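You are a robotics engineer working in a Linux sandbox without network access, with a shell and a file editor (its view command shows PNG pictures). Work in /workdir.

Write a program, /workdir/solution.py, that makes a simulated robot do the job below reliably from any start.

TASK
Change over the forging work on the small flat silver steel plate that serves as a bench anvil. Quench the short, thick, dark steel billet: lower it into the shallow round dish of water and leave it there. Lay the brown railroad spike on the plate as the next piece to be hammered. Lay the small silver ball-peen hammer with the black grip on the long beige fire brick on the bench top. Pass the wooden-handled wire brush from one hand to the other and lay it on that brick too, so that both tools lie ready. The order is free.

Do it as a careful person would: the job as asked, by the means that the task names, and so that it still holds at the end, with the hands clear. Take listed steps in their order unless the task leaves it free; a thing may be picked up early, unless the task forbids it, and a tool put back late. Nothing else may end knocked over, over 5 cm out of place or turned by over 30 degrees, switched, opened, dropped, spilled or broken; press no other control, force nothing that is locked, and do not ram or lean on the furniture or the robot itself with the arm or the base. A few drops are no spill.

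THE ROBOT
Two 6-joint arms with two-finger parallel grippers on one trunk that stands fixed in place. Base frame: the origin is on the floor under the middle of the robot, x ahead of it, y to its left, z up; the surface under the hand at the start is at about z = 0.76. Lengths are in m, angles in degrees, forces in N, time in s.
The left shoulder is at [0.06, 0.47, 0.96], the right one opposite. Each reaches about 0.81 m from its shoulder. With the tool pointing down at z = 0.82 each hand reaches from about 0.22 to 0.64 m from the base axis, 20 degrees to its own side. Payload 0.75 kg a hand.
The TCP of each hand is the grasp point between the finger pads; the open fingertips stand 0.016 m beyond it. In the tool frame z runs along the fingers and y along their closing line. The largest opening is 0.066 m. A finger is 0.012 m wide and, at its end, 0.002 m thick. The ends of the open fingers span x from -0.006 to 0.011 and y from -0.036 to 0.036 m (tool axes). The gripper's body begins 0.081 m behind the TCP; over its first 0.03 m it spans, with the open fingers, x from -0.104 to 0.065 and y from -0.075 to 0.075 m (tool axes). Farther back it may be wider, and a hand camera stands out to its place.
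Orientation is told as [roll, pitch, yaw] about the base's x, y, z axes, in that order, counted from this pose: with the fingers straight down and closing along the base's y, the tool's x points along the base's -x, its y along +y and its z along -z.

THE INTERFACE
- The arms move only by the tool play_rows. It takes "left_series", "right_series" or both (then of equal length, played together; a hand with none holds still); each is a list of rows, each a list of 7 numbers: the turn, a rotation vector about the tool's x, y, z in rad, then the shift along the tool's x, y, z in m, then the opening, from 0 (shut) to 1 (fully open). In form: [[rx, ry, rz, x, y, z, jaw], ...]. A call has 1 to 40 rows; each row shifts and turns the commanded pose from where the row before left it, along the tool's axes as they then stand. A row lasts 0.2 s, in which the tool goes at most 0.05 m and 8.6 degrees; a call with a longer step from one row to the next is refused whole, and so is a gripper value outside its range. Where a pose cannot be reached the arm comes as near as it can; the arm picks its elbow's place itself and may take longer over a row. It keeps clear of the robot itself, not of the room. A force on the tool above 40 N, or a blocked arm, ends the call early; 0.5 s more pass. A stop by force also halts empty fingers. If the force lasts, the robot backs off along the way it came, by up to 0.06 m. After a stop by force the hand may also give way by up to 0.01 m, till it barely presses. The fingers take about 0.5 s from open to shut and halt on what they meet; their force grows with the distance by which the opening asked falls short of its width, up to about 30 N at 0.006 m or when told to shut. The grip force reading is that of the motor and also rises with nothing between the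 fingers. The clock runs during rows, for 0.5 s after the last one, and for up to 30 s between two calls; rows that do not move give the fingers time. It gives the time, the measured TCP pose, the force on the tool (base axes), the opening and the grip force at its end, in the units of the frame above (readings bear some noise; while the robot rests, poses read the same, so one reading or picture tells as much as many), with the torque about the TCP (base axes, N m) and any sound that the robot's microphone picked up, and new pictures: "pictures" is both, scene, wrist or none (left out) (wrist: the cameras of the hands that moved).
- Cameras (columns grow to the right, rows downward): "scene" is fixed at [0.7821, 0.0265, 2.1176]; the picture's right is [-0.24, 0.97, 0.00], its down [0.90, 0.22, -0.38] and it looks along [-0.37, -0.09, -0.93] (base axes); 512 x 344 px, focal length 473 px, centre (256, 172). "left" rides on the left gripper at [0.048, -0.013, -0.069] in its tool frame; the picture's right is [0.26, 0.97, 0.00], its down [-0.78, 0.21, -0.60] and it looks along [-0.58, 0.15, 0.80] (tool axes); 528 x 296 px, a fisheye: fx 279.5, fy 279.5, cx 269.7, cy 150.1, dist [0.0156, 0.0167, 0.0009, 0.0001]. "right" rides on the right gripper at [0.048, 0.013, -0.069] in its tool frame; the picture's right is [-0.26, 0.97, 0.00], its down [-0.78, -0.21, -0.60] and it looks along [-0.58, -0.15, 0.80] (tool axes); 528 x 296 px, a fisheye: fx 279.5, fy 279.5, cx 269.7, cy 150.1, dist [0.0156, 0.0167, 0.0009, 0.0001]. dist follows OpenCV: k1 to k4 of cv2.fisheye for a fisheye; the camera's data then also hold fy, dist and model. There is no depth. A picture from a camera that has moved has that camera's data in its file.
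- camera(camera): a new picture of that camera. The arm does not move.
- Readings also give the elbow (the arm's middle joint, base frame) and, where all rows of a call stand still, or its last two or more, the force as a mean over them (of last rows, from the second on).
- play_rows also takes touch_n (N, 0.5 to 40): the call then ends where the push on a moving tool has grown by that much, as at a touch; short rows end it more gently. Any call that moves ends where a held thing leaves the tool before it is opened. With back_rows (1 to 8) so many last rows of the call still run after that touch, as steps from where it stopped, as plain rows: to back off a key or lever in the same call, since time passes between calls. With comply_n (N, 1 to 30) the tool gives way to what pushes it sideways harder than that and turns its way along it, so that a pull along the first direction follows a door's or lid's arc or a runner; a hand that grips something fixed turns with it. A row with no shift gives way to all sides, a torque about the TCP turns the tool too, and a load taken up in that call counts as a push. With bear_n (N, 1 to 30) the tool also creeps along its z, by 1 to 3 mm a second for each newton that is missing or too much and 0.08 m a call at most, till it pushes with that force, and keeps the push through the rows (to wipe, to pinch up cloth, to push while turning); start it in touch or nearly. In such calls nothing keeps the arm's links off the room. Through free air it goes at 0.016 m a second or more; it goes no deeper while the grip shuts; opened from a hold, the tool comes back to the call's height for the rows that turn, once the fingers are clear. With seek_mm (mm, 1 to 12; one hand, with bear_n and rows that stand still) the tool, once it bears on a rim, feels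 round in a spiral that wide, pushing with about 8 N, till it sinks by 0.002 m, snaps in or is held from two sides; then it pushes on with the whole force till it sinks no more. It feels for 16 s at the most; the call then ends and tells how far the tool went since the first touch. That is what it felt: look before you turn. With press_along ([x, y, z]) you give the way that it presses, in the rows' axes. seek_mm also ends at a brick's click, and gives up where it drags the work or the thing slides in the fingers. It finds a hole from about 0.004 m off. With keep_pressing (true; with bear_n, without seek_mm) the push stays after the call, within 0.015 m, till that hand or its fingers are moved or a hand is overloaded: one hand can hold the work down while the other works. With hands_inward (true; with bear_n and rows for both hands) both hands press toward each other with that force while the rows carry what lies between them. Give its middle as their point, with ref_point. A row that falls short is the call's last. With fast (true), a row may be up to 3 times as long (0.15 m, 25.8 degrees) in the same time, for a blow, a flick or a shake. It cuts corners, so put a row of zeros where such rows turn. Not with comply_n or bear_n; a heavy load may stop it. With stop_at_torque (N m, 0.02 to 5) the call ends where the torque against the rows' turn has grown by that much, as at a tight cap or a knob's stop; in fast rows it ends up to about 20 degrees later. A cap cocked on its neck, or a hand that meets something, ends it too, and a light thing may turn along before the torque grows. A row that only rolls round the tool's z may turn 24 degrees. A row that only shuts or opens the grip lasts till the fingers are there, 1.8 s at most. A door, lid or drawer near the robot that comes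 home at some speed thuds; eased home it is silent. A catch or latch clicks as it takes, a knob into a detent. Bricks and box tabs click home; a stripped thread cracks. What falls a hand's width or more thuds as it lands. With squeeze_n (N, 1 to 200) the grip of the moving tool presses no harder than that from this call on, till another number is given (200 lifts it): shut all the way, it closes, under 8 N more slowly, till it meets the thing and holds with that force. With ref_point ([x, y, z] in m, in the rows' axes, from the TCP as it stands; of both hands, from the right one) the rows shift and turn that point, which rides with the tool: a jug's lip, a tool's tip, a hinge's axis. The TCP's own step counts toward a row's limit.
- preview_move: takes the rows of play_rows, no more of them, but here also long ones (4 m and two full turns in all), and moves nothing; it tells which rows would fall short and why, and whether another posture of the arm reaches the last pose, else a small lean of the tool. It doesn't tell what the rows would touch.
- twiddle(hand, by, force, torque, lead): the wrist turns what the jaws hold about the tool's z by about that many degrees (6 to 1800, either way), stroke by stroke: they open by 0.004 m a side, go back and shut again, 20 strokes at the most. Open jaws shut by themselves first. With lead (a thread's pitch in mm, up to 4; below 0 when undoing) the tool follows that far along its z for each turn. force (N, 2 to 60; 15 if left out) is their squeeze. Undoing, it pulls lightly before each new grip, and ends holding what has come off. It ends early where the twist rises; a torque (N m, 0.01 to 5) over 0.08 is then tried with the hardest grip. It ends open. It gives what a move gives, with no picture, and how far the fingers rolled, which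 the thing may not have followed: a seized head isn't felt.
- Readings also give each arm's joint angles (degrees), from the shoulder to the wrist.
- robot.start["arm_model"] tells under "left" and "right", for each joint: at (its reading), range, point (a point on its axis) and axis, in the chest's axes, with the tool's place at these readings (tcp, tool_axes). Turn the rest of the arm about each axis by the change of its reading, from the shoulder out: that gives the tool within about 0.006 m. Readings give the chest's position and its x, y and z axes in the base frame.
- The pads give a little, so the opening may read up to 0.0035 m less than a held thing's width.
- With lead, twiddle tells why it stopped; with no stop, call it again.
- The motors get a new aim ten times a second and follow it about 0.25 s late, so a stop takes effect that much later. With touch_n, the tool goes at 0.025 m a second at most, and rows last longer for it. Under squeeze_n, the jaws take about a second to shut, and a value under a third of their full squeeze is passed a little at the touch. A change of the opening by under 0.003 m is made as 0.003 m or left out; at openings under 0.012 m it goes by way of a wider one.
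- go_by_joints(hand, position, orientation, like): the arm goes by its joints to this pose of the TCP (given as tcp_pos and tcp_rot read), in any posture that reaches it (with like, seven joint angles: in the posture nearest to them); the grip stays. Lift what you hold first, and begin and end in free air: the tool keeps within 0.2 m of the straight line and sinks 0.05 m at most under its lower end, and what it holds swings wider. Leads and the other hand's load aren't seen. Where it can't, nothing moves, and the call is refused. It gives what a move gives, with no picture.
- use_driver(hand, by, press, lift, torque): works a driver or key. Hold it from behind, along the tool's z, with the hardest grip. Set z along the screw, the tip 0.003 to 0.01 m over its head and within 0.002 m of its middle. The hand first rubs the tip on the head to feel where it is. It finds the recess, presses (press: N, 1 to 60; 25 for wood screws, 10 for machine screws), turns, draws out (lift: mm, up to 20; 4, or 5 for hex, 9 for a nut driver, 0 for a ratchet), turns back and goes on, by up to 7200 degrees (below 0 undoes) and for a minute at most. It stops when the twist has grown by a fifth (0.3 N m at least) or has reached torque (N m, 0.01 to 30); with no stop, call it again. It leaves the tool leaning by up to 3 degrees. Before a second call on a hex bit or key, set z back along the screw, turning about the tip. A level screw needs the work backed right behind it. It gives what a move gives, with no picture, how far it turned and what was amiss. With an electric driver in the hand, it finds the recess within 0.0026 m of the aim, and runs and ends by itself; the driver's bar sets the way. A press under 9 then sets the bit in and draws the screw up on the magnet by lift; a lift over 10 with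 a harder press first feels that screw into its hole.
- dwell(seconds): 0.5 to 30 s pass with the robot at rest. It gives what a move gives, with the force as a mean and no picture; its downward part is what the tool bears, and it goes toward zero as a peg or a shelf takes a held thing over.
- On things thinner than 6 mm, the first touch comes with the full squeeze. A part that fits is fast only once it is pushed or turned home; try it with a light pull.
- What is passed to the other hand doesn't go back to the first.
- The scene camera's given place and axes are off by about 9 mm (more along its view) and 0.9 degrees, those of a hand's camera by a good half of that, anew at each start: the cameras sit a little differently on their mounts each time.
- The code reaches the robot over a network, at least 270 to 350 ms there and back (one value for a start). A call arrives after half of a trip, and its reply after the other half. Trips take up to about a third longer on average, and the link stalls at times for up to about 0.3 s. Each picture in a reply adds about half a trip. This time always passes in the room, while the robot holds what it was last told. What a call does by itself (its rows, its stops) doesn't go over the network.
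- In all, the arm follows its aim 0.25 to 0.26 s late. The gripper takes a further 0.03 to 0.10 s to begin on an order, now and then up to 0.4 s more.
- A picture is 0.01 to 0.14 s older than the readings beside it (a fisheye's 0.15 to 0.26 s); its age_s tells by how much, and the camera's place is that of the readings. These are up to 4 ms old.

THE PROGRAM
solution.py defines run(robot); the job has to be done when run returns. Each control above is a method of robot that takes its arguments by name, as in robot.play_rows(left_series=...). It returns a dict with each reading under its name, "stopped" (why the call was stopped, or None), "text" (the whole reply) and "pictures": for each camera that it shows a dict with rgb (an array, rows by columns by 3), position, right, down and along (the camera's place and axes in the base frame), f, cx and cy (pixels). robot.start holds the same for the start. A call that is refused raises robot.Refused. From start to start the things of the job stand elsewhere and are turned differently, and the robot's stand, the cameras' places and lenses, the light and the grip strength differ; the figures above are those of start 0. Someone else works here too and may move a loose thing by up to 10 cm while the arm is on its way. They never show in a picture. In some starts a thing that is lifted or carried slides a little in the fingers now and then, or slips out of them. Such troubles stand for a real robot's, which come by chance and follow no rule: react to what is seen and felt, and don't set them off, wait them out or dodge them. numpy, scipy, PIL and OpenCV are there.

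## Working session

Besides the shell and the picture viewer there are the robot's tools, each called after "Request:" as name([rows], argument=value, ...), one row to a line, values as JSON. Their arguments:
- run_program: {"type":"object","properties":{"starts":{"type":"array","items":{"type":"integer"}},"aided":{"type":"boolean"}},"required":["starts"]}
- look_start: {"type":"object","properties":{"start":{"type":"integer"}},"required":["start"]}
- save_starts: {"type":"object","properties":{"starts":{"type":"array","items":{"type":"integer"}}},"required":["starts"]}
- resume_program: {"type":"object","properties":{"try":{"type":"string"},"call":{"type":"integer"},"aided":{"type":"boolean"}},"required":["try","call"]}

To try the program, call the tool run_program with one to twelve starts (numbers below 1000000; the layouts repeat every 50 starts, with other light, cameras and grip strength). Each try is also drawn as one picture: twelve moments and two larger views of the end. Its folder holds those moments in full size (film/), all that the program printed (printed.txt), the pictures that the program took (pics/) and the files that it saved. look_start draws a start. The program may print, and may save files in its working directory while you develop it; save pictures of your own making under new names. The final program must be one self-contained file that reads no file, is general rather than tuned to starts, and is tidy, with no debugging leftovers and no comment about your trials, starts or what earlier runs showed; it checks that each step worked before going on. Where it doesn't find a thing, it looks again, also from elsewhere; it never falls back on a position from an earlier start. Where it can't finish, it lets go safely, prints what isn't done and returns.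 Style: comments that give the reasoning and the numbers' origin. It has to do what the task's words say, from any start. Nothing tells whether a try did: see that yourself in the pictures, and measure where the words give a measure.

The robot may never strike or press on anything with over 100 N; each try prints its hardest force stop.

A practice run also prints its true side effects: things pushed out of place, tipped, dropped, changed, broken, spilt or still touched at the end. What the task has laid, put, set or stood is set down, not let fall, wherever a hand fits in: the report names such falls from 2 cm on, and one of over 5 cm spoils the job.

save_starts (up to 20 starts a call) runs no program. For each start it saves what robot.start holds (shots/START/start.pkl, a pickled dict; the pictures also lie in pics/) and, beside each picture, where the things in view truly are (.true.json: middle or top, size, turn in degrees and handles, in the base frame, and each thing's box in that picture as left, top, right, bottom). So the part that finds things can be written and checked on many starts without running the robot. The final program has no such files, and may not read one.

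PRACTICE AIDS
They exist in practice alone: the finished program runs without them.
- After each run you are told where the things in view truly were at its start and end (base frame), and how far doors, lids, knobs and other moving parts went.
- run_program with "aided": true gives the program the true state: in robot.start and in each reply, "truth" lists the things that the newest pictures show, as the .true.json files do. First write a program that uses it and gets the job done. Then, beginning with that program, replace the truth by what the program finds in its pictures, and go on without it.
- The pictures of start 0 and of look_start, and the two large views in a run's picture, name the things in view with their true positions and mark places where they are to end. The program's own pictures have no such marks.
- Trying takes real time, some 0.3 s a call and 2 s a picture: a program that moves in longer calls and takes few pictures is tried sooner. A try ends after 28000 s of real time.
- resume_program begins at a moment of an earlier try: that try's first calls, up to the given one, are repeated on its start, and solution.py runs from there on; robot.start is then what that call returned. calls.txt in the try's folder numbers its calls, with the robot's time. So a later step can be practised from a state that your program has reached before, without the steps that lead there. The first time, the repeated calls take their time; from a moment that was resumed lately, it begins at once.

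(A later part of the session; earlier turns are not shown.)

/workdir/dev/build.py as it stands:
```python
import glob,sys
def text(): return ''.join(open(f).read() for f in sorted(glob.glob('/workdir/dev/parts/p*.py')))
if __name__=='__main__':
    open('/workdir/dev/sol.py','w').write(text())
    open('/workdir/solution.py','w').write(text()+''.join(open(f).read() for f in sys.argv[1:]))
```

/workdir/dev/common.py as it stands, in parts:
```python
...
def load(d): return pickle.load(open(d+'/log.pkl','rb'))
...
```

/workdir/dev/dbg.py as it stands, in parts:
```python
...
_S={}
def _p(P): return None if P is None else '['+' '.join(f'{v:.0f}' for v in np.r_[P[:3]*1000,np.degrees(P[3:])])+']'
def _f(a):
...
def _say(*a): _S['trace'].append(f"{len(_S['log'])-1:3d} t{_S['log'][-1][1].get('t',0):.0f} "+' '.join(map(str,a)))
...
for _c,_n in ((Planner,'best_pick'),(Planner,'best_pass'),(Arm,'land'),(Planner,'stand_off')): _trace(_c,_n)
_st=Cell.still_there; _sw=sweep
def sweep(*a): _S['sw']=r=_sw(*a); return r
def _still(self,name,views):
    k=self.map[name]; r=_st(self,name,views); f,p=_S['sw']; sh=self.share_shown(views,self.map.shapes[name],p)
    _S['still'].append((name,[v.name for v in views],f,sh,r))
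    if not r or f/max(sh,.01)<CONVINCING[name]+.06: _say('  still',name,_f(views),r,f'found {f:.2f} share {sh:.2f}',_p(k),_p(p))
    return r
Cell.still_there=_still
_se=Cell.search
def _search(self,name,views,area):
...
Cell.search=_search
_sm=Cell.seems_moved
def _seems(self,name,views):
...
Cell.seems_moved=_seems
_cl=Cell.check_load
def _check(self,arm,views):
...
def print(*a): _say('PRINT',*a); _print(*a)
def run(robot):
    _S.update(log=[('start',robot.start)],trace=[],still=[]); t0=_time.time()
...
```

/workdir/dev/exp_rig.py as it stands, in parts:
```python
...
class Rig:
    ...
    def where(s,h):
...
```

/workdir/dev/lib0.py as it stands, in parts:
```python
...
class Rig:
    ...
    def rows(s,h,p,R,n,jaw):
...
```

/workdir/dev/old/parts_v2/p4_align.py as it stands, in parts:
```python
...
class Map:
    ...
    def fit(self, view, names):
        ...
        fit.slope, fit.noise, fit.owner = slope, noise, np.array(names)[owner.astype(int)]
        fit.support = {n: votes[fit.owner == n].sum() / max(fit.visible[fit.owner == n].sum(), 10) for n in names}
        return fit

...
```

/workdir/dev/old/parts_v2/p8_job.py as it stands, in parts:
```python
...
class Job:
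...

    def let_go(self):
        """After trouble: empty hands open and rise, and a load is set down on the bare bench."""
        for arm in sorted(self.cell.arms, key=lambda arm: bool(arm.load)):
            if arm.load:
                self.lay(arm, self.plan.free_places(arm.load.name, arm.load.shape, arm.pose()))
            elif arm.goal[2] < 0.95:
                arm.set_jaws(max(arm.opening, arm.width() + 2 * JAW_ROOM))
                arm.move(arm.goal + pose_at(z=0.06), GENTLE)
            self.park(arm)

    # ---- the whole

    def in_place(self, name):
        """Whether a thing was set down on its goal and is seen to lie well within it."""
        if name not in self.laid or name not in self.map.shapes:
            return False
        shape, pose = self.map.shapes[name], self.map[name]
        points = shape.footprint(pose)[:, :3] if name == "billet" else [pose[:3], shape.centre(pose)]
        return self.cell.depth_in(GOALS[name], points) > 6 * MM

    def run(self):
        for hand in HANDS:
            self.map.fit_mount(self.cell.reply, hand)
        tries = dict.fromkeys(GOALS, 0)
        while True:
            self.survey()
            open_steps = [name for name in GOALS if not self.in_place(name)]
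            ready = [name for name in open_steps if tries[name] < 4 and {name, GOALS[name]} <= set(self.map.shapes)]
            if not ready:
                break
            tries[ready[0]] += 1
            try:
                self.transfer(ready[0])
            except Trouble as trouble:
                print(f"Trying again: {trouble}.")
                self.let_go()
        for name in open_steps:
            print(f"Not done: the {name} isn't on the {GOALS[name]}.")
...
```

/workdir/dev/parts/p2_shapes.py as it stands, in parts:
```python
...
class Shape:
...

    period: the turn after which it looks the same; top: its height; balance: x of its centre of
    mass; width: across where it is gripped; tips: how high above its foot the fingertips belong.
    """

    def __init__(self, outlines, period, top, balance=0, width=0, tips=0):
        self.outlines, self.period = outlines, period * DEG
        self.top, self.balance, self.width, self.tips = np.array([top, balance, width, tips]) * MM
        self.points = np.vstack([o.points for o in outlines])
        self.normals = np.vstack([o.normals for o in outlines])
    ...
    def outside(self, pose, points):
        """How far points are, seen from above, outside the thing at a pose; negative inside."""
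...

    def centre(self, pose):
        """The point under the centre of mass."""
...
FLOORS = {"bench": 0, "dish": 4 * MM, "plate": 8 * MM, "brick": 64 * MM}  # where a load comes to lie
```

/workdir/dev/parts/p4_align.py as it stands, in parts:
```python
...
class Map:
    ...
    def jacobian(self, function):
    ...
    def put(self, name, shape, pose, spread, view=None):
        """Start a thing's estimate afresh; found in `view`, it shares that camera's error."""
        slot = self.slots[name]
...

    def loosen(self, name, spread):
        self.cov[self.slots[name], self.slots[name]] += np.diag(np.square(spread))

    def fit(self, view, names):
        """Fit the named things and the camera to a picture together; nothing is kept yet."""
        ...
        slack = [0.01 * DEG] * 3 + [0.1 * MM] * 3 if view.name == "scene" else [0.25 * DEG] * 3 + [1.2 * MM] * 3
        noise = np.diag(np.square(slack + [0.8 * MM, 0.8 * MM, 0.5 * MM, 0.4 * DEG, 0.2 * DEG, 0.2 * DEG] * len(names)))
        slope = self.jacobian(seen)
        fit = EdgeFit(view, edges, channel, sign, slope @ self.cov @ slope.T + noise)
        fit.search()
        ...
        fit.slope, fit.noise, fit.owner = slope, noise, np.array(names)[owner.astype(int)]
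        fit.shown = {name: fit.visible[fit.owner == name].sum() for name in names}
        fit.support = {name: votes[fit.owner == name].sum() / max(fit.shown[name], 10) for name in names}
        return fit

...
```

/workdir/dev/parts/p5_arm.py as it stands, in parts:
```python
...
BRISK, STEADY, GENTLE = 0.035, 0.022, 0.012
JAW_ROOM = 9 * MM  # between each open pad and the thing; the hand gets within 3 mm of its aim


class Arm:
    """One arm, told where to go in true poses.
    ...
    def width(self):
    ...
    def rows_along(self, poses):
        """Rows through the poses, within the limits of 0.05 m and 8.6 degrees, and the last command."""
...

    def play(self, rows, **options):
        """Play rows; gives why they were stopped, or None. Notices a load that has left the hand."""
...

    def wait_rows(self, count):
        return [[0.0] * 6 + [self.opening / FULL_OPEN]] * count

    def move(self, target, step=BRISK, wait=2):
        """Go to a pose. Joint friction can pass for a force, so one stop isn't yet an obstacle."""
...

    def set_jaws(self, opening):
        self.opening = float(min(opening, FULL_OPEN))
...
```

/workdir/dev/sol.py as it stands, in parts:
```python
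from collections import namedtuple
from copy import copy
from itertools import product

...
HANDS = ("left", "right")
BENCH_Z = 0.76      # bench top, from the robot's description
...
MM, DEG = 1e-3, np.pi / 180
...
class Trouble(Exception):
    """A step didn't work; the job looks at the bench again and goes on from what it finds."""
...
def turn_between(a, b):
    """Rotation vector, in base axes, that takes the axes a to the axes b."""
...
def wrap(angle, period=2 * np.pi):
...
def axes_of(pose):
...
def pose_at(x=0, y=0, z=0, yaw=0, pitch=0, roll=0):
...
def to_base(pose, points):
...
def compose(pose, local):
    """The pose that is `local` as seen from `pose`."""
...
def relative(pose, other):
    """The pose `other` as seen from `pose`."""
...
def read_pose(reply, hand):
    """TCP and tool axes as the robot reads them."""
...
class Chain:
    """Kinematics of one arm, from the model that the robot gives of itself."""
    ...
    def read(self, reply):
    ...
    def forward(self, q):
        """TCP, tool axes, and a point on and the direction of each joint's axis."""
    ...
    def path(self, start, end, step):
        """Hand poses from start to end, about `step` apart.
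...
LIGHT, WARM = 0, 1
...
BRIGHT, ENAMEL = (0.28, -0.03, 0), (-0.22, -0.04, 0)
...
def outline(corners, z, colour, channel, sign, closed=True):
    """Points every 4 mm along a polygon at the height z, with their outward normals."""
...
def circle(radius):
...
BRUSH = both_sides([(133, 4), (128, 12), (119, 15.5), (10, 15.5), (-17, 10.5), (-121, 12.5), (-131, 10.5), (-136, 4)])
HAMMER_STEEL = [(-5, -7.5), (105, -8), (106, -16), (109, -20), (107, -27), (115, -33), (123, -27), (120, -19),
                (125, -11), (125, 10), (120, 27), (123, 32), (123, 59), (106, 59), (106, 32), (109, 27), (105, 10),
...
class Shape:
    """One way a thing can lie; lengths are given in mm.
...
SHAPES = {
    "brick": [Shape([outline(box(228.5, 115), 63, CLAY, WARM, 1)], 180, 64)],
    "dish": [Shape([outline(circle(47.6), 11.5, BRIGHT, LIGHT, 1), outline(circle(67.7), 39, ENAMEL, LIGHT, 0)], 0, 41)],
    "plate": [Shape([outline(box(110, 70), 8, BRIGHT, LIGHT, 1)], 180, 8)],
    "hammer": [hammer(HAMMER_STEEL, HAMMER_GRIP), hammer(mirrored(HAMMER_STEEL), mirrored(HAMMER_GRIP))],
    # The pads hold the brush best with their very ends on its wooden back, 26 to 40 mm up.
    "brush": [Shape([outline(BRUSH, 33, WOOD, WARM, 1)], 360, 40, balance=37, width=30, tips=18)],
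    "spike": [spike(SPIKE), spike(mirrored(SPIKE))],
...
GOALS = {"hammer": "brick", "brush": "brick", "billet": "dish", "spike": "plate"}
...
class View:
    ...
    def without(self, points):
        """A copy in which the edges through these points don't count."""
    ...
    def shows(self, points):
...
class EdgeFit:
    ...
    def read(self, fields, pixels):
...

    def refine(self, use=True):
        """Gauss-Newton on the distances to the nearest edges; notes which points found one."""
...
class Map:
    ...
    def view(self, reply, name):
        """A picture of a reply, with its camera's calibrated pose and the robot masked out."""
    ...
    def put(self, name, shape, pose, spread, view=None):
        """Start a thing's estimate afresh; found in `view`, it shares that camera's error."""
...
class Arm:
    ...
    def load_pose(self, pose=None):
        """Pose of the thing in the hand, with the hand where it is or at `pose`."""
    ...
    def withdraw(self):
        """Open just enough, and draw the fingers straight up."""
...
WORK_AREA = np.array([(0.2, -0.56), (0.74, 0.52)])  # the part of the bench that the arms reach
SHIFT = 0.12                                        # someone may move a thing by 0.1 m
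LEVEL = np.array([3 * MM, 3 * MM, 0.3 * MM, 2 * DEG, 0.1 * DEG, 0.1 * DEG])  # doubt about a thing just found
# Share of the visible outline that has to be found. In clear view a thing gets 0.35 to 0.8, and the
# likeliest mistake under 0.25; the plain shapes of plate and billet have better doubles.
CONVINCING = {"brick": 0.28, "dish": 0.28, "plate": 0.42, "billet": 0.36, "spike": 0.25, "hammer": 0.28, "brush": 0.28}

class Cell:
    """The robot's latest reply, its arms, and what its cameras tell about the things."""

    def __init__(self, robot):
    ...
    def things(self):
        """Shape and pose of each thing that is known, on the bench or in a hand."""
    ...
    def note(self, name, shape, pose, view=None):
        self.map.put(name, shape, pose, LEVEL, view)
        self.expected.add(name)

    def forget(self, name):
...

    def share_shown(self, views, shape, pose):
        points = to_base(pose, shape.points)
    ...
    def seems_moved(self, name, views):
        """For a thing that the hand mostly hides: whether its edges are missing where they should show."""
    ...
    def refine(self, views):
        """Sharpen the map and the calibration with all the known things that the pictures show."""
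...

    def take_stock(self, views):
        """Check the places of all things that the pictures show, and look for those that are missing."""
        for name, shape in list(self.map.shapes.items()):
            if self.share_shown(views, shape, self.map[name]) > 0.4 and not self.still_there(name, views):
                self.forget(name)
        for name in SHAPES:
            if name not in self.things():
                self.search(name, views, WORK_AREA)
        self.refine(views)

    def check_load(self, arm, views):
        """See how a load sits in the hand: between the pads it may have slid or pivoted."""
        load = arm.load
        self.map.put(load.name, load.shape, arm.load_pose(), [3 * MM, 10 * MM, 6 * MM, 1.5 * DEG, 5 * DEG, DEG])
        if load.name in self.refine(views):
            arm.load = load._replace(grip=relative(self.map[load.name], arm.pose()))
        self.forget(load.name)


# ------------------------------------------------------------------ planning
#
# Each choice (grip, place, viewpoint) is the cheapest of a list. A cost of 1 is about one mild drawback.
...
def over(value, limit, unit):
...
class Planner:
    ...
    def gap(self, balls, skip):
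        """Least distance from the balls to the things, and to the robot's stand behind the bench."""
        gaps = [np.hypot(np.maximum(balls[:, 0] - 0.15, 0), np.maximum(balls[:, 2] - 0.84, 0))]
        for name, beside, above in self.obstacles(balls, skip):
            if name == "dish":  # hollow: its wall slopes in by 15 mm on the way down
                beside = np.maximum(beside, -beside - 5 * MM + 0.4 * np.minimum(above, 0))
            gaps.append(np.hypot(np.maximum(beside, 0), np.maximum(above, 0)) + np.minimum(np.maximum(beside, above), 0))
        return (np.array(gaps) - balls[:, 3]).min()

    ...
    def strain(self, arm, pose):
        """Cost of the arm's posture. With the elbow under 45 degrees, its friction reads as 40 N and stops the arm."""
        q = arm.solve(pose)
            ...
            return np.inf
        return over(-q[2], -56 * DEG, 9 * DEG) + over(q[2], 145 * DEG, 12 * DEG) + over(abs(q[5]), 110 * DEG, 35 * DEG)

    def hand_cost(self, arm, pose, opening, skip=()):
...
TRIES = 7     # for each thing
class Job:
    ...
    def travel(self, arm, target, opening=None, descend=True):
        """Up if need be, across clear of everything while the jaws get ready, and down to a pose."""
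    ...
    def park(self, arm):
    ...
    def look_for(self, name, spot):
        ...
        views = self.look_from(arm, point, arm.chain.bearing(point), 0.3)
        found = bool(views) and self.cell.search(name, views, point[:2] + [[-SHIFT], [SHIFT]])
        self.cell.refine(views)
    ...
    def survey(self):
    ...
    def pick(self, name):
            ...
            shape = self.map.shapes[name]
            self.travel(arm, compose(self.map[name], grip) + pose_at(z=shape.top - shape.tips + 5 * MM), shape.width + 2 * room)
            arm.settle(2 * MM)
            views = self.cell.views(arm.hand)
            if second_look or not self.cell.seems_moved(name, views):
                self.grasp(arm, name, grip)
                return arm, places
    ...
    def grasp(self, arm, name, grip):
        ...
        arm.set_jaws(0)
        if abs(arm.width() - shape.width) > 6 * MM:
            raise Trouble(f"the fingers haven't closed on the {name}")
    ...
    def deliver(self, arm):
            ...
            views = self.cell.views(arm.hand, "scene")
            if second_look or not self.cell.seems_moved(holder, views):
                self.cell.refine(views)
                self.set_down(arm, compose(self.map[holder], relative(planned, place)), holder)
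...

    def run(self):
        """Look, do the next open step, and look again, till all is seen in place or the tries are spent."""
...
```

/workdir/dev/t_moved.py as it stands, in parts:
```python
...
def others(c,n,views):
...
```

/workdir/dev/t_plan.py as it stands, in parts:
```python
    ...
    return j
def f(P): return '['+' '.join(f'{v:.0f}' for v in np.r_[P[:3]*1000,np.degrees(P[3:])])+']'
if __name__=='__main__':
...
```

View /workdir/dev/a.png

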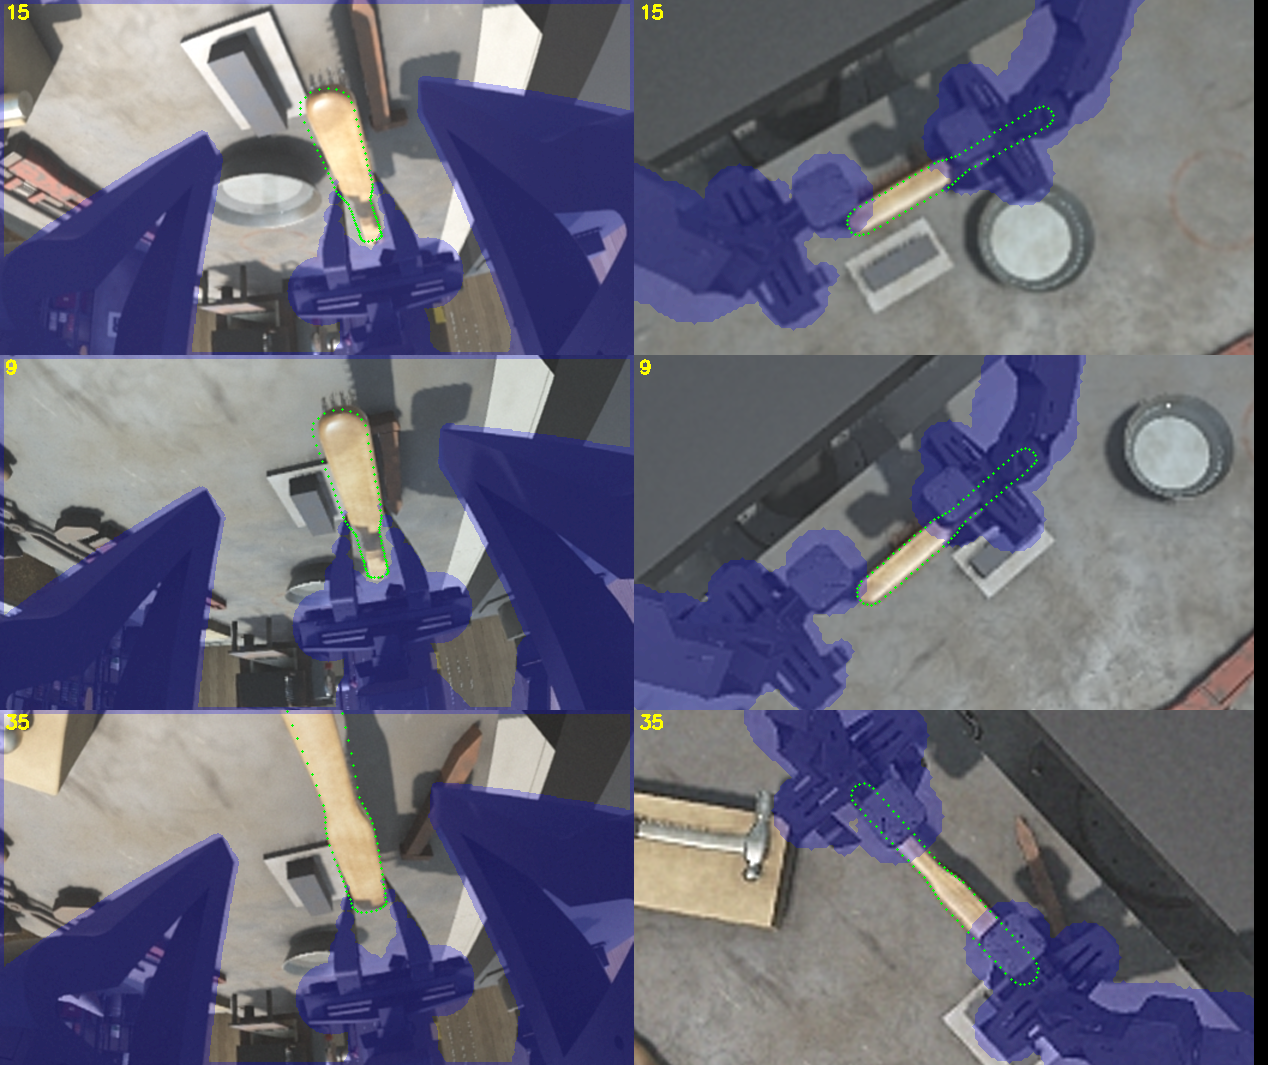

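```bash
cd /workdir/dev && cat > t_fric.py <<'EOF'
from common import *
def jac(ch,q):
    at,ax,P,D=ch.forward(q); return np.c_[np.cross(D,at-P),D].T
for d in sorted(glob.glob('../runs/'+sys.argv[1]+'*')):
    L=load(d); line=d[-7:]
    for h in HANDS:
        ch=Chain(L[0][1],h); T=[];W=[]
        for m,r in L[1:]:
            if m=='play_rows' and h+'_series' in r['args'] and not r['stopped']:
                q=ch.read(r); T.append(jac(ch,q).T@np.r_[r[h+'_wrist_force'],r[h+'_ft_torque']]); W.append(r[h+'_grip_width'])
        T=np.array(T); W=np.array(W); free=W>.033
        line+=f' | {h[0]} '+' '.join(f'{v:.2f}' for v in np.percentile(abs(T[free]),90,axis=0)[:4])+' Fmax %.0f'%max(np.linalg.norm(r[h+'_wrist_force']) for m,r in L if h+'_wrist_force' in r)
    print(line)
L=load('../runs/012_start2'); ch=Chain(L[0][1],'left')
for i in list(range(102,115))+list(range(141,149)):
    r=L[i][1]; q=ch.read(r); dq=q-ch.read(L[i-1][1]); t=jac(ch,q).T@np.r_[r['left_wrist_force'],r['left_ft_torque']]
    print(i,'*' if r['stopped'] else ' ',np.degrees(q[1:4]),np.degrees(dq[1:4]),r['left_wrist_force'],np.round(t[1:4],2).tolist(),len(r['args'].get('left_series',[])))
EOF
python3 t_fric.py 012
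```

```text
_start1 | l 0.66 3.32 5.53 0.34 Fmax 26 | r 0.95 3.26 5.06 0.47 Fmax 28
start12 | l 0.71 3.99 5.09 0.25 Fmax 28 | r 1.00 3.91 5.45 0.55 Fmax 25
start15 | l 0.85 2.68 6.20 0.48 Fmax 27 | r 0.88 4.21 4.80 0.62 Fmax 35
_start2 | l 0.87 4.05 5.74 0.35 Fmax 34 | r 0.77 3.66 4.37 0.43 Fmax 24
start23 | l 0.88 3.10 4.70 0.34 Fmax 30 | r 0.96 3.75 4.51 0.47 Fmax 29
start35 | l 0.63 3.88 4.13 0.36 Fmax 22 | r 0.56 3.89 4.93 0.37 Fmax 25
_start4 | l 0.73 3.08 5.53 0.47 Fmax 28 | r 1.08 3.00 4.51 0.52 Fmax 27
_start5 | l 0.68 3.77 5.26 0.41 Fmax 27 | r 0.82 3.89 5.49 0.54 Fmax 32
_start7 | l 0.71 4.60 5.96 0.44 Fmax 34 | r 0.65 3.48 4.70 0.49 Fmax 19
_start9 | l 0.62 4.19 5.28 0.30 Fmax 24 | r 1.06 3.72 4.43 0.41 Fmax 23
102   [54.9 56.3 17.8] [0.1 0.  0. ] [-14.2, 18.8, 4.8] [0.5, 4.75, -0.26] 3
103   [54.6 54.  16.7] [-0.3 -2.3 -1.1] [0.3, 1.4, -13.3] [7.82, 4.21, -0.78] 7
104 * [54.5 52.6 16.5] [-0.1 -1.4 -0.2] [-6.5, 8.0, -2.0] [2.33, 3.07, -0.15] 3
105 * [54.3 53.2 16.3] [-0.2  0.6 -0.2] [-18.2, 20.8, -1.8] [4.92, 7.92, -0.33] 6
106 * [54.2 53.3 16.3] [-0.1  0.1  0. ] [-4.4, 4.9, -1.7] [1.63, 2.0, -0.01] 6
107   [54.3 53.3 16.2] [ 0.1  0.  -0.1] [7.7, -8.8, -3.0] [-0.13, -2.44, 0.14] 3
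108   [54.2 58.  11.2] [-0.1  4.7 -5. ] [23.9, -19.5, -11.7] [2.17, -5.01, 0.1] 9
109   [54.2 58.6 11.2] [0.  0.6 0. ] [17.2, -13.9, -6.9] [0.77, -3.96, -0.02] 4
110   [54.1 58.1 10.9] [-0.1 -0.5 -0.3] [-1.6, 0.2, -13.0] [7.86, 4.42, -0.22] 3
111   [53.8 57.6 10.7] [-0.3 -0.5 -0.2] [22.0, -17.5, -15.5] [5.31, -2.61, -0.11] 3
112 * [53.7 57.6 10.5] [-0.1  0.  -0.2] [-10.4, 8.3, -2.6] [3.43, 4.43, -0.11] 3
113   [53.7 57.6 10.8] [0.  0.  0.3] [1.6, -1.8, -2.8] [1.42, 0.34, -0.09] 3
114 * [53.7 58.1 10.9] [0.  0.5 0.1] [8.6, -5.2, -2.4] [-0.19, -2.14, -0.23] 17
141   [54.  59.9 10.6] [0.  0.1 0.1] [10.4, -7.9, 6.5] [-5.69, -5.55, -0.03] 3
142   [51.5 60.   9.8] [-2.5  0.1 -0.8] [0.1, 0.8, -14.7] [8.56, 4.63, -0.37] 8
143   [51.4 55.5  9.6] [-0.1 -4.5 -0.2] [11.4, -8.9, -19.5] [9.73, 2.4, -0.32] 3
144 * [51.3 55.5  9.4] [-0.1  0.  -0.2] [-10.1, 9.2, -1.9] [2.62, 4.03, -0.15] 3
145   [51.3 57.4 10. ] [0.  1.9 0.6] [23.9, -20.3, -9.3] [1.62, -5.33, -0.03] 4
146 * [51.2 57.4  9.8] [-0.1  0.  -0.2] [-5.6, 5.2, -1.6] [1.69, 2.33, -0.03] 3
147   [51.2 57.8 10.1] [0.  0.4 0.3] [24.6, -20.5, -10.1] [1.98, -5.29, 0.09] 5
148   [ 18.9 114.5  11.2] [-32.3  56.7   1.1] [15.8, -8.1, -11.7] [3.18, -3.3, 0.01] 11
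```

```bash
cd /workdir/dev && python3 - <<'EOF'
def sub(p,a,b,n=1):
    s=open(p).read(); assert s.count(a)>=1,(p,a); assert n!=1 or s.count(a)==1,(p,a,s.count(a)); open(p,'w').write(s.replace(a,b))
def cut(p,a,b,new):
    s=open(p).read(); i=s.index(a); j=s.index(b,i); open(p,'w').write(s[:i]+new+s[j:])
p='parts/p5_arm.py'
cut(p,'    def play(self','    def wait_rows','''    def play(self, rows):
        """Play rows; gives why they were stopped, or None. Notices a load that has left the hand."""
        self.cell.reply = self.cell.robot.play_rows(**{self.hand + "_series": rows})
        stopped = self.cell.reply["stopped"]
        if stopped:
            self.command, self.goal = read_pose(self.cell.reply, self.hand), self.pose()
        if self.load and self.width() < 0.5 * self.load.shape.width:
            name, self.load, self.lead = self.load.name, None, np.zeros(6)
            raise Trouble(f"the {name} has slipped out of the {self.hand} hand")
        return stopped

''')
cut(p,'    def move(self','    def set_jaws','''    def move(self, target, step=BRISK):
        """Go to a pose.

        Far out and under load, the joints' friction can read as 40 N and stop a slow move. A hand in
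        free air then gets going again by a quick rise, in which shoulder and elbow pull together.
        """
        for stops in range(5):
            via = self.goal + pose_at(z=0.03 * (stops > 1))
            poses = [via, *self.chain.path(via, target, step)]
            rows, self.command = self.rows_along(poses if stops > 1 else poses[1:])
            self.goal, rows = target.copy(), rows + self.wait_rows(2)
            if not any(self.play(rows[i:i + 40]) for i in range(0, len(rows), 40)):
                return
        raise Trouble(f"the {self.hand} hand is held up")

    def settle(self, tolerance):
        """Correct the lead till the hand is within the tolerance of its goal; gives what is left."""
        for tries_left in (3, 2, 1, 0):
            pose = self.pose()
            miss = np.r_[(self.goal - pose)[:3], turn_between(axes_of(pose), axes_of(self.goal))]
            distance = np.linalg.norm(miss * [1, 1, 1, 0.1, 0.1, 0.1])
            if distance < tolerance or not tries_left:
                return distance
            self.lead = np.clip(self.lead + miss, *LEAD_LIMITS)
            self.move(self.goal, GENTLE)

    def land(self, height):
        """Lower the load till it rests, which should be at this TCP height; gives how much higher it was.

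        A change in the joints' friction reads like a touch, so the force is no guide. The load rests
        when the hand stops following: the soft arm then presses with 4 N more for each step of 8 mm.
        """
        self.move(self.goal - pose_at(z=28 * MM), GENTLE / 2)  # takes up the friction's 20 mm of slack
        stalls = 0
        while self.goal[2] > height - 48 * MM and self.pose()[2] > height - 12 * MM:
            before = self.pose()[2]
            self.move(self.goal - pose_at(z=8 * MM), GENTLE / 2)
            stalls = stalls + 1 if before - self.pose()[2] < 3 * MM else 0
            if stalls > (self.pose()[2] > height + 5 * MM):  # an early stall has to hold twice
                break
        self.lead = np.zeros(6)
        self.move(self.pose(), GENTLE)  # stop pressing, or the fingers would sink as they open
        return self.pose()[2] - height

''')
sub(p,'''JAW_ROOM = 9 * MM  # between each open pad and the thing; the hand gets within 3 mm of its aim
''','''JAW_ROOM = 9 * MM  # between each open pad and the thing; the hand gets within 3 mm of its aim
# At 0.55 N per mm, a lead within these limits lets a blocked hand press with 25 N at most.
LEAD_LIMITS = (-0.03, -0.03, -0.018, -0.1, -0.1, -0.1), (0.03, 0.03, 0.06, 0.1, 0.1, 0.1)
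''')

p='parts/p4_align.py'
sub(p,'''        """Start a thing's estimate afresh; found in `view`, it shares that camera's error."""''','''        """Start a thing's estimate afresh; found in `view`, it shares that camera's error too."""''')
sub(p,'''    def loosen(self, name, spread):
        self.cov[self.slots[name], self.slots[name]] += np.diag(np.square(spread))
''','''    def loosen(self, name, spread):
        """Add doubt about a thing's pose; each row of `spread` is one way in which it may be off."""
        self.cov[self.slots[name], self.slots[name]] += spread.T @ spread
''')
sub(p,'''        noise = np.diag(np.square(slack + [0.8 * MM, 0.8 * MM, 0.5 * MM, 0.4 * DEG, 0.2 * DEG, 0.2 * DEG] * len(names)))
        slope = self.jacobian(seen)
''','''        slack += [0.8 * MM, 0.8 * MM, 0.5 * MM, 0.4 * DEG, 0.2 * DEG, 0.2 * DEG] * len(names)
        slope, noise = self.jacobian(seen), np.diag(np.square(slack))
''')
sub(p,'''        fit.shown = {name: fit.visible[fit.owner == name].sum() for name in names}
        fit.support = {name: votes[fit.owner == name].sum() / max(fit.shown[name], 10) for name in names}
''','''        fit.support = {n: votes[fit.owner == n].sum() / max(fit.visible[fit.owner == n].sum(), 10) for n in names}
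''')

p='parts/p2_shapes.py'
sub(p,'''    period: the turn after which it looks the same; top: its height; balance: x of its centre of
    mass; width: across where it is gripped; tips: how high above its foot the fingertips belong.
    """

    def __init__(self, outlines, period, top, balance=0, width=0, tips=0):
        self.outlines, self.period = outlines, period * DEG
''','''    period: the turn after which it looks the same; top: its height; balance: x of its centre of
    mass; width: across where it is gripped; tips: how high above its foot the fingertips belong;
    belly: (x, height) along its underside.
    """

    def __init__(self, outlines, period, top, balance=0, width=0, tips=0, belly=((0, 0),)):
        self.outlines, self.period, self.belly = outlines, period * DEG, np.transpose(belly) * MM
''')
sub(p,'''    def centre(self, pose):''','''    def surface(self, pose, points):
        """Height of the thing at points seen from above, give or take 5 mm at its edge; -inf beside it."""
        beside = self.outside(pose, points)
        # The round dish is hollow: inside its rim of 5 mm, the wall slopes in by 15 mm on the way down.
        height = self.top if self.period else np.interp(-beside, (5 * MM, 15 * MM), (self.top, FLOORS["dish"]))
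        return np.where(beside < 5 * MM, pose[2] + height + (points - pose[:3])[:, :2] @ axes_of(pose)[:2, 0] * pose[4], -np.inf)

    def centre(self, pose):''')
EOF
python3 - <<'EOF'
import sys; sys.path.insert(0,'/workdir/dev')
from common import *
import json
for n in ('flux dish','wire brush','steel billet','ball-peen hammer','railroad spike'):
    print(truth(3).get(n))
EOF
```

```text
{'name': 'flux dish', 'centre': [0.485, 0.315, 0.781], 'size': [0.136, 0.133, 0.041], 'yaw': -179.0, 'tilt': 0, 'foot_top_z': [0.76, 0.801], 'box': [125, 190, 171, 236]}
{'name': 'wire brush', 'centre': [0.27, 0.2, 0.78], 'size': [0.266, 0.03, 0.04], 'yaw': -90.0, 'tilt': 0, 'foot_top_z': [0.76, 0.8], 'handles': [[0.27, 0.276, 0.793]], 'box': [219, 215, 259, 250]}
{'name': 'steel billet', 'centre': [0.42, 0.07, 0.779], 'size': [0.09, 0.028, 0.022], 'yaw': -90.0, 'tilt': 0, 'foot_top_z': [0.768, 0.79], 'box': [212, 167, 241, 193]}
{'name': 'ball-peen hammer', 'centre': [0.31, -0.244, 0.77], 'size': [0.251, 0.021, 0.095], 'yaw': -90.0, 'tilt': 91, 'foot_top_z': [0.757, 0.782], 'handles': [[0.323, -0.31, 0.77]], 'box': [288, 115, 354, 181]}
{'name': 'railroad spike', 'centre': [0.321, 0.059, 0.768], 'size': [0.162, 0.038, 0.016], 'yaw': 91.0, 'tilt': 0, 'foot_top_z': [0.76, 0.776], 'box': [228, 184, 268, 224]}
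```

```bash
cd /workdir/dev && cat > ed.py <<'EOF'
def sub(p,a,b,n=1):
    p='/workdir/dev/'+p; s=open(p).read(); assert s.count(a)>=1,(p,a); assert n!=1 or s.count(a)==1,(p,a,s.count(a)); open(p,'w').write(s.replace(a,b))
def cut(p,a,b,new):
    p='/workdir/dev/'+p; s=open(p).read(); i=s.index(a); j=s.index(b,i) if b else len(s); open(p,'w').write(s[:i]+new+s[j:])
P1,P2,P3,P4,P5,P6,P7,P8=['parts/'+n+'.py' for n in 'p1_geometry p2_shapes p3_view p4_align p5_arm p6_cell p7_plan p8_job'.split()]
EOF
python3 - <<'EOF'
import sys; sys.path.insert(0,'/workdir/dev')
from ed import *
cut(P2,'    def surface','    def centre','''    def surface(self, pose, points):
        """Height of the thing over the bench at points seen from above; its outermost 2 mm don't count."""
        depth = -self.outside(pose, points)
        top = self.top if self.period else np.interp(depth, (5 * MM, 15 * MM), (self.top, FLOORS["dish"]))
        return np.where(depth > 2 * MM, pose[2] + top - BENCH_Z, 0)

''')
sub(P2,'''    "dish": [Shape([outline(circle(47.6), 11.5, BRIGHT, LIGHT, 1), outline(circle(67.7), 39, ENAMEL, LIGHT, 0)], 0, 41)],
''','''    # The dish alone is round and hollow; its outlines are the water's edge and the rim.
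    "dish": [Shape([outline(circle(47.6), 11.5, BRIGHT, LIGHT, 1), outline(circle(67.7), 39, ENAMEL, LIGHT, 0)],
                   0, 41)],
''')
sub(P2,'''360, 40, balance=37, width=30, tips=18)],''','''360, 40, balance=37, width=30, tips=18, belly=BRISTLES)],''')
sub(P2,'''HAMMER_STEEL = [''','''BRISTLES = [(4, 26), (5, 0), (125, 0), (126, 26)]
HAMMER_STEEL = [''')

sub(P6,'''LEVEL = np.array([3 * MM, 3 * MM, 0.3 * MM, 2 * DEG, 0.1 * DEG, 0.1 * DEG])  # doubt about a thing just found
''','''# Doubt about a thing just found, lying level or leaning on another; and about the grip on a load.
LEVEL = np.diag([3 * MM, 3 * MM, 0.3 * MM, 2 * DEG, 0.1 * DEG, 0.1 * DEG])
LEANING = np.diag([5 * MM, 5 * MM, 4 * MM, 2 * DEG, 3 * DEG, 3 * DEG])
HELD = np.diag([3 * MM, 3 * MM, 3 * MM, 1.5 * DEG, 7 * DEG, DEG])
''')
sub(P6,'''        self.map.put(name, shape, pose, LEVEL, view)
''','''        self.map.put(name, shape, pose, LEVEL if is_level(pose) else LEANING, view)
''')
sub(P6,'''

class Cell:''','''

def is_level(pose):
    """Whether a thing lies flat on the bench or on one of the holders."""
    return abs(pose[4]) < 1.5 * DEG and min(abs(pose[2] - BENCH_Z - floor) for floor in FLOORS.values()) < 3 * MM


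def square(reach):
    return np.array([(-reach, -reach), (reach, reach)])


class Cell:''')
cut(P6,'    def share_shown','    def refine','''    def resting(self, name, shape, pose):
        """A thing's pose once it has sunk onto what is under it.

        It balances on the two supports, one on each side of its centre of mass, that hold that centre highest.
        """
        along = np.arange(shape.points[:, 0].min(), shape.points[:, 0].max(), 3 * MM)
        axis = to_base(pose, np.outer(along, (1, 0, 0)))
        under = [below.surface(self.map[other], axis) for other, below in self.map.shapes.items() if other != name]
        heights = np.max([0 * along, *under], axis=0) - np.interp(along, *shape.belly)
        tail, head = along < shape.balance, along > shape.balance
        rises = (heights[head] - heights[tail, None]) / (along[head] - along[tail, None])
        middles = heights[tail, None] + rises * (shape.balance - along[tail, None])
        rise = np.clip(rises.flat[middles.argmax()], -0.7, 0.7)
        return pose_at(*pose[:2], BENCH_Z + middles.max() - rise * shape.balance, pose[3], np.arcsin(rise))

    def share_shown(self, views, shape, pose):
        points = to_base(pose, shape.points)
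        return np.any([view.shows(points) for view in views], axis=0).mean()

    def convincing(self, name, views, found, shape, pose):
        """A mistake hardly falls just where the thing is expected, so there a thing in shadow passes too."""
        expected = name in self.expected and np.linalg.norm(pose[:2] - self.map[name][:2]) < 15 * MM
        return found > CONVINCING[name] * (0.55 if expected else 1) * max(self.share_shown(views, shape, pose), 0.35)

    def only(self, name, views):
        """The views without the other things' edges, since an edge belongs to one thing only."""
        for other, shape in self.map.shapes.items():
            if other != name:
                views = [view.without(to_base(self.map[other], shape.points)) for view in views]
        return views

    def match(self, name, views, shape, floor, area):
        """Sweep an area at one height; a match that wouldn't rest there is sought again as it would lie."""
        found, pose = sweep(views, shape, pose_at(z=BENCH_Z + floor), *area)
        for _ in range(4):
            rest = self.resting(name, shape, pose) if name in GOALS else pose
            if abs(rest[2] - pose[2]) < 3 * MM and abs(rest[4] - pose[4]) < 2 * DEG:
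                return found, rest
            found, pose = sweep(views, shape, rest, *square(0.04))
        return 0, pose

    def search(self, name, views, area):
        """Look for a thing in an area, in all the ways that it may lie, on the bench or on another thing."""
        views, options = self.only(name, views), []
        for holder, shape in product(FLOORS if name in GOALS else ["bench"], SHAPES[name]):
            low, high = area
            if holder != "bench":
                if holder not in self.map.shapes:
                    continue
                near = self.map[holder][:2] + square(self.map.shapes[holder].radius + shape.balance)
                low, high = np.maximum(low, near[0]), np.minimum(high, near[1])
            if (high > low).all():
                found, pose = self.match(name, views, shape, FLOORS[holder], (low, high))
                if self.convincing(name, views, found, shape, pose):
                    options.append((found * (1 if shape is SHAPES[name][0] else 0.95), shape, pose))
        if options:
            self.note(name, *max(options, key=lambda option: option[0])[1:], views[0])
        return bool(options)

    def still_there(self, name, views):
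        """Whether a thing shows at its known place, and nowhere round it clearly better."""
        shape, known, views = self.map.shapes[name], self.map[name], self.only(name, views)
        found, pose = sweep(views, shape, known, *square(10 * MM), 5 * DEG)
        self.map.loosen(name, np.diag(0.7 * wrap(pose - known)))
        rival = sweep(views, shape, known, *square(SHIFT))[0]
        return found > 0.88 * rival and self.convincing(name, views, found, shape, pose)

    def follow(self, name, views):
        """Check a thing's place, or find its new one close by; tells whether that worked."""
        if name in self.map.shapes and self.still_there(name, views):
            return True
        self.forget(name)
        return self.search(name, views, self.map[name][:2] + square(SHIFT))

''')
cut(P6,'    def take_stock',None,'''    def take_stock(self, views):
        """Check the places of all things that the pictures show, and look for those that are missing."""
        for name, shape in list(self.map.shapes.items()):
            if self.share_shown(views, shape, self.map[name]) > 0.4:
                if not is_level(self.map[name]) or not self.still_there(name, views):
                    self.forget(name)
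        # A thing that has fallen comes last, as it lies on top of the others.
        for name in sorted(SHAPES, key=lambda name: name not in self.expected):
            if name not in self.things():
                self.search(name, views, WORK_AREA)
        self.refine(views)

    def check_load(self, arm, views):
        """See how a load sits in the hand: between the pads it may have slid or pivoted."""
        load, pose = arm.load, arm.load_pose()
        slid = [compose(arm.pose(), relative(load.grip + slide, pose_at())) for slide in HELD]
        self.map.put(load.name, load.shape, pose, wrap(slid - pose))
        if load.name in self.refine(views):
            arm.load = load._replace(grip=relative(self.map[load.name], arm.pose()))
        self.forget(load.name)
''')

sub(P8,'''self.cell.search(name, views, point[:2] + [[-SHIFT], [SHIFT]])''','''self.cell.search(name, views, point[:2] + square(SHIFT))''')
sub(P8,'''            self.travel(arm, compose(self.map[name], grip) + pose_at(z=shape.top - shape.tips + 5 * MM), shape.width + 2 * room)
            arm.settle(2 * MM)
            views = self.cell.views(arm.hand)
            if second_look or not self.cell.seems_moved(name, views):
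''','''            above = compose(self.map[name], grip) + pose_at(z=shape.top - shape.tips + 5 * MM)
            self.travel(arm, above, shape.width + 2 * room)
            arm.settle(2 * MM)
            # From so close a thing can look amiss; it is in place if a second look from above says so.
            if self.cell.still_there(name, self.cell.views(arm.hand)) or second_look:
''')
sub(P8,'''            if second_look or not self.cell.seems_moved(holder, views):
''','''            if self.cell.still_there(holder, views) or second_look:
''')
sub(P8,'''        if abs(arm.width() - shape.width) > 6 * MM:''','''        if abs(arm.width() - shape.width) > 4 * MM:''')
cut(P8,'    def run(self):','def run(robot)','''    def let_go(self):
        """At the very end: a load that has found no place is lowered where it is, and the hands go clear."""
        for arm in self.cell.arms:
            with suppress(Trouble, self.cell.robot.Refused):
                if arm.load:
                    arm.land(arm.pose()[2] + BENCH_Z - arm.load_pose()[2])
            with suppress(Trouble, self.cell.robot.Refused):
                if arm.load or arm.engaged:
                    arm.withdraw()
                self.park(arm)

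    def run(self):
        """Look, do the next open step, and look again, till all is seen in place or the tries are spent."""
        tries = dict.fromkeys(GOALS, 0)
        for _ in range(TRIES * len(GOALS) + 5):
            try:
                self.clear_hands()
                self.survey()
                name = self.next_step(tries)
                if name is None:
                    break
                tries[name] += 1
                self.find(GOALS[name])
                self.find(name)
                if name in self.laid:  # it seems amiss from afar: look closely before taking it up again
                    self.look_for(name, self.map[name])
                if not self.in_place(name):
                    self.transfer(name)
            except (Trouble, self.cell.robot.Refused) as trouble:
                print(f"Trouble: {trouble}.")
        self.let_go()
        for name in GOALS:
            if not self.in_place(name):
                print(f"Not done: the {name} isn't seen to lie on the {GOALS[name]}.")


''')
sub(P1,'from copy import copy\n','from contextlib import suppress\nfrom copy import copy\n')
sub(P7,'''    """Cost of the arm's posture. With the elbow under 45 degrees, its friction reads as 40 N and stops the arm."""''','''    """Cost of the arm's posture. With the elbow bent under 55 degrees, its friction can read as 40 N."""''')
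sub(P7,'''        return over(-q[2], -56 * DEG, 9 * DEG) + over(q[2], 145 * DEG, 12 * DEG) + over(abs(q[5]), 110 * DEG, 35 * DEG)
''','''        elbow, roll = q[2] / DEG, abs(q[5]) / DEG
        return over(-elbow, -64, 11) + over(elbow, 145, 12) + over(roll, 110, 35)
''')
sub(P7,'''        gaps = [np.hypot(np.maximum(balls[:, 0] - 0.15, 0), np.maximum(balls[:, 2] - 0.84, 0))]
''','''        gaps = [np.hypot(np.maximum(balls[:, 0] - 0.15, 0), np.maximum(balls[:, 2] - 0.84, 0)),
                np.where(balls[:, 3] > 12 * MM, balls[:, 2] - BENCH_Z, np.inf)]  # only fingers belong near the bench
''')
sub(P7,'''            gaps.append(np.hypot(np.maximum(beside, 0), np.maximum(above, 0)) + np.minimum(np.maximum(beside, above), 0))
''','''            within = np.minimum(np.maximum(beside, above), 0)
            gaps.append(np.hypot(np.maximum(beside, 0), np.maximum(above, 0)) + within)
''')
# debug wrapper
cut('dbg.py','_st=Cell.still_there','_se=Cell.search','''_st=Cell.still_there; _sw=sweep
def sweep(*a): r=_sw(*a); _S['sw0']=_S.get('sw'); _S['sw']=r; return r
def _still(self,name,views):
    k=self.map[name]; r=_st(self,name,views); f,p=_S['sw0']; g,q=_S['sw']; sh=self.share_shown(views,self.map.shapes[name],p)
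    _S['still'].append((name,[v.name for v in views],f,g,sh,r))
    if not r or f/max(sh,.01)<CONVINCING[name]*.7: _say('  still',name,_f(views),r,f'found {f:.2f} rival {g:.2f} share {sh:.2f}',_p(k),_p(q))
    return r
Cell.still_there=_still
''')
cut('dbg.py','_sm=Cell.seems_moved','_cl=Cell.check_load','')
EOF
sed -i 's/^def f(P)/LEVEL=LEVEL\ndef f(P)/' t_plan.py; (python3 t_plan.py $(seq 0 19) > /tmp/a.txt & python3 t_plan.py $(seq 20 39) > /tmp/b.txt; wait); cat /tmp/a.txt /tmp/b.txt
```

```text
 0 |  0.1 r u54 l10 r9 e96 v-23 s0 t0 |  3.4 l u100 l35 r9 e109 v31 s0 t0 |  4.1 r u0 l35 r9 e57  t0 |  0.0 r u10 l10 r9 e79  t0 2
 1 |  0.0 r u54 l10 r9 e73 v23 s0 t0 |  3.2 l u5 l35 r9 e62 v-31 s0 t6 |  0.2 l u0 l20 r9 e98  t0 |  0.2 l u10 l20 r9 e72  t0 2
 2 |  0.5 r u54 l10 r9 e70 v23 s0 t0 |  1.7 l u5 l35 r9 e118 v-31 s0 t0 |  1.3 l u0 l28 r9 e116  t0 |  0.0 r u10 l10 r9 e66  t0 2
 3 |  0.1 r u54 l10 r9 e86 v-23 s0 t0 |  4.2 l u5 l35 r9 e60 v31 s0 t6 |  0.0 l u0 l10 r9 e102  t0 |  0.0 l u10 l10 r9 e76  t0 1
 4 |  0.7 r u54 l20 r9 e65 v23 s0 t0 |  2.4 l u100 l35 r9 e98 v-31 s0 t0 |  0.4 l u0 l20 r9 e63  t0 |  0.9 l u10 l20 r9 e82  t0 1
 5 |  1.4 r u54 l20 r9 e65 v-23 s0 t6 | 11.7 l u5 l35 r9 e57 v33 s-7 t12 |  0.2 l u0 l20 r9 e94  t0 |  0.9 r u10 l28 r9 e66  t0 2
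 6 |  0.3 r u54 l0 r9 e70 v23 s0 t0 |  7.1 l u5 l35 r9 e62 v-29 s-7 t6 |  0.0 l u0 l10 r9 e80  t0 |  0.0 l u10 l10 r9 e77  t0 1
 7 |  0.0 r u54 l10 r9 e96 v-23 s0 t0 |  1.7 l u5 l35 r9 e111 v31 s0 t0 |  0.2 l u0 l20 r9 e72  t0 |  0.2 l u10 l20 r9 e70  t0 1
 8 |  0.0 r u54 l10 r9 e71 v-23 s0 t0 |  1.5 l u5 l35 r9 e70 v31 s0 t0 |  0.2 l u0 l20 r9 e116  t0 |  0.8 r u10 l28 r9 e68  t0 1
 9 |  0.2 r u54 l10 r9 e77 v-23 s0 t0 |  1.4 l u5 l35 r9 e128 v31 s0 t0 |  0.0 l u0 l10 r9 e106  t0 |  0.0 l u10 l10 r9 e74  t0 1
10 |  0.2 r u54 l10 r9 e88 v23 s0 t0 |  4.3 l u5 l35 r9 e65 v-29 s-7 t0 |  0.2 l u0 l20 r9 e66  t0 |  0.2 l u10 l20 r9 e70  t0 1
11 |  0.6 r u54 l10 r9 e72 v23 s0 t0 |  1.9 l u5 l35 r9 e110 v-31 s0 t0 |  0.0 l u0 l10 r9 e88  t0 |  0.0 l u10 l10 r9 e74  t0 1
12 |  0.1 r u54 l10 r9 e67 v-23 s0 t0 | brush INF |  0.0 l u0 l10 r9 e72  t0 |  0.0 l u10 l10 r9 e74  t0 1
13 |  0.0 r u54 l10 r9 e94 v-23 s0 t0 |  1.3 l u5 l35 r9 e113 v31 s0 t0 |  1.3 l u0 l28 r9 e85  t0 |  0.0 r u10 l10 r9 e66  t0 1
14 |  0.2 r u54 l20 r9 e68 v-23 s0 t0 |  3.4 l u5 l35 r9 e63 v31 s-0 t0 |  1.1 l u0 l20 r9 e58  t0 |  0.2 l u10 l20 r9 e70  t0 2
15 |  0.1 r u54 l10 r9 e67 v-23 s0 t0 |  1.3 l u5 l35 r9 e83 v31 s0 t0 |  4.4 l u0 l35 r9 e78  t10 |  0.0 r u10 l10 r9 e77  t0 2
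16 |  0.0 r u54 l10 r9 e84 v-23 s0 t0 |  2.8 l u5 l35 r9 e67 v31 s0 t6 |  4.5 l u0 l35 r9 e99  t10 |  0.2 r u10 l10 r9 e77  t0 2
17 |  0.3 r u54 l10 r9 e86 v23 s0 t0 |  2.9 l u100 l35 r9 e120 v-31 s0 t0 |  1.3 l u0 l28 r9 e85  t0 |  0.4 r u10 l10 r9 e63  t0 2
18 |  0.1 r u54 l10 r9 e95 v-23 s0 t0 |  4.5 l u5 l35 r9 e76 v31 s0 t0 |  0.2 l u0 l20 r9 e94  t0 |  0.2 l u10 l20 r9 e72  t0 2
19 |  0.2 r u54 l20 r9 e70 v23 s0 t0 |  1.1 l u5 l35 r9 e76 v-31 s0 t0 |  1.3 l u0 l28 r9 e66  t0 |  0.7 r u10 l20 r9 e73  t0 2
20 |  0.1 r u54 l10 r9 e87 v-23 s0 t0 |  6.0 l u5 l35 r9 e59 v29 s-7 t0 |  0.2 l u0 l20 r9 e117  t0 |  0.2 l u10 l20 r9 e70  t0 1
21 |  0.1 r u54 l10 r9 e73 v-23 s0 t0 |  5.3 l u5 l35 r9 e55 v31 s0 t6 |  0.2 l u0 l20 r9 e125  t0 |  0.2 l u10 l20 r9 e70  t0 2
22 |  0.3 r u54 l0 r9 e87 v-23 s0 t0 |  3.0 l u100 l35 r9 e82 v31 s0 t0 |  1.3 l u0 l28 r9 e81  t0 |  0.0 r u10 l10 r9 e65  t0 2
23 |  0.3 r u54 l20 r9 e74 v23 s0 t0 |  1.1 l u5 l35 r9 e109 v-31 s0 t0 | billet INF | spike INF 2
24 |  0.1 r u54 l10 r9 e82 v-23 s0 t0 |  4.1 l u100 l35 r9 e112 v31 s0 t0 |  0.0 l u0 l10 r9 e119  t0 |  0.3 l u10 l10 r9 e74  t0 1
25 |  0.3 r u54 l0 r9 e70 v-23 s0 t0 |  6.5 l u5 l35 r9 e58 v29 s-7 t0 |  1.3 l u0 l28 r9 e115  t0 |  0.2 r u10 l10 r9 e63  t0 2
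26 |  0.1 r u54 l10 r9 e112 v-23 s0 t0 |  2.1 l u5 l35 r9 e100 v31 s0 t0 |  1.3 l u0 l28 r9 e93  t0 |  0.6 r u10 l10 r9 e63  t0 1
27 |  1.0 r u54 l0 r9 e65 v-23 s0 t0 |  2.1 l u100 l35 r9 e74 v31 s0 t0 |  1.3 l u0 l28 r9 e109  t0 |  0.5 l u10 l28 r9 e63  t0 2
28 |  0.1 r u54 l10 r9 e93 v23 s0 t0 |  4.0 l u5 l35 r9 e61 v-31 s0 t6 |  0.2 l u0 l20 r9 e106  t0 |  0.2 l u10 l20 r9 e70  t0 1
29 |  0.6 r u54 l20 r9 e75 v23 s0 t0 |  4.7 l u100 l35 r9 e105 v-31 s0 t0 |  1.3 l u0 l28 r9 e104  t0 |  0.5 r u10 l10 r9 e65  t0 2
30 |  0.1 r u54 l10 r9 e95 v23 s0 t0 |  4.0 l u100 l35 r9 e85 v-31 s0 t0 |  4.5 l u0 l35 r9 e94  t10 |  9.0 r u10 l-10 r9 e58  t0 2
31 |  0.1 r u54 l10 r9 e93 v-23 s0 t0 |  2.1 l u100 l35 r9 e120 v31 s0 t0 |  1.3 l u0 l28 r9 e106  t0 |  0.0 r u10 l10 r9 e65  t0 2
32 |  0.1 r u54 l10 r9 e89 v23 s0 t0 |  2.7 l u5 l35 r9 e70 v-31 s0 t0 |  0.0 l u0 l10 r9 e108  t0 |  0.0 l u10 l10 r9 e77  t0 1
33 |  0.0 r u54 l10 r9 e87 v23 s0 t0 |  3.5 l u100 l35 r9 e87 v-31 s0 t0 |  0.2 l u0 l20 r9 e87  t0 |  0.2 l u10 l20 r9 e72  t0 1
34 |  0.3 r u54 l0 r9 e76 v23 s0 t0 |  2.7 l u100 l35 r9 e68 v-31 s0 t0 |  1.3 l u0 l28 r9 e100  t0 |  0.0 r u10 l10 r9 e65  t0 2
35 |  0.3 r u54 l10 r9 e79 v-23 s0 t0 |  6.3 l u100 l35 r9 e71 v31 s0 t0 |  0.0 l u0 l10 r9 e104  t0 |  0.0 l u10 l10 r9 e77  t0 1
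36 |  0.0 r u54 l10 r9 e93 v-23 s0 t0 |  1.3 l u5 l35 r9 e125 v31 s0 t0 |  0.0 l u0 l10 r9 e117  t0 |  0.0 l u10 l10 r9 e74  t0 1
37 |  0.7 r u54 l0 r9 e63 v-23 s0 t0 |  1.5 l u100 l35 r9 e76 v31 s0 t0 | billet INF | spike INF 2
38 |  0.0 r u54 l10 r9 e104 v23 s0 t0 |  5.3 l u100 l35 r9 e106 v-31 s0 t0 |  0.0 l u0 l10 r9 e125  t0 |  0.0 l u10 l10 r9 e74  t0 1
39 |  0.6 r u54 l20 r9 e73 v-23 s0 t0 |  3.3 l u100 l35 r9 e104 v31 s0 t0 |  1.3 l u0 l28 r9 e101  t0 |  0.6 l u10 l28 r9 e62  t0 2
```

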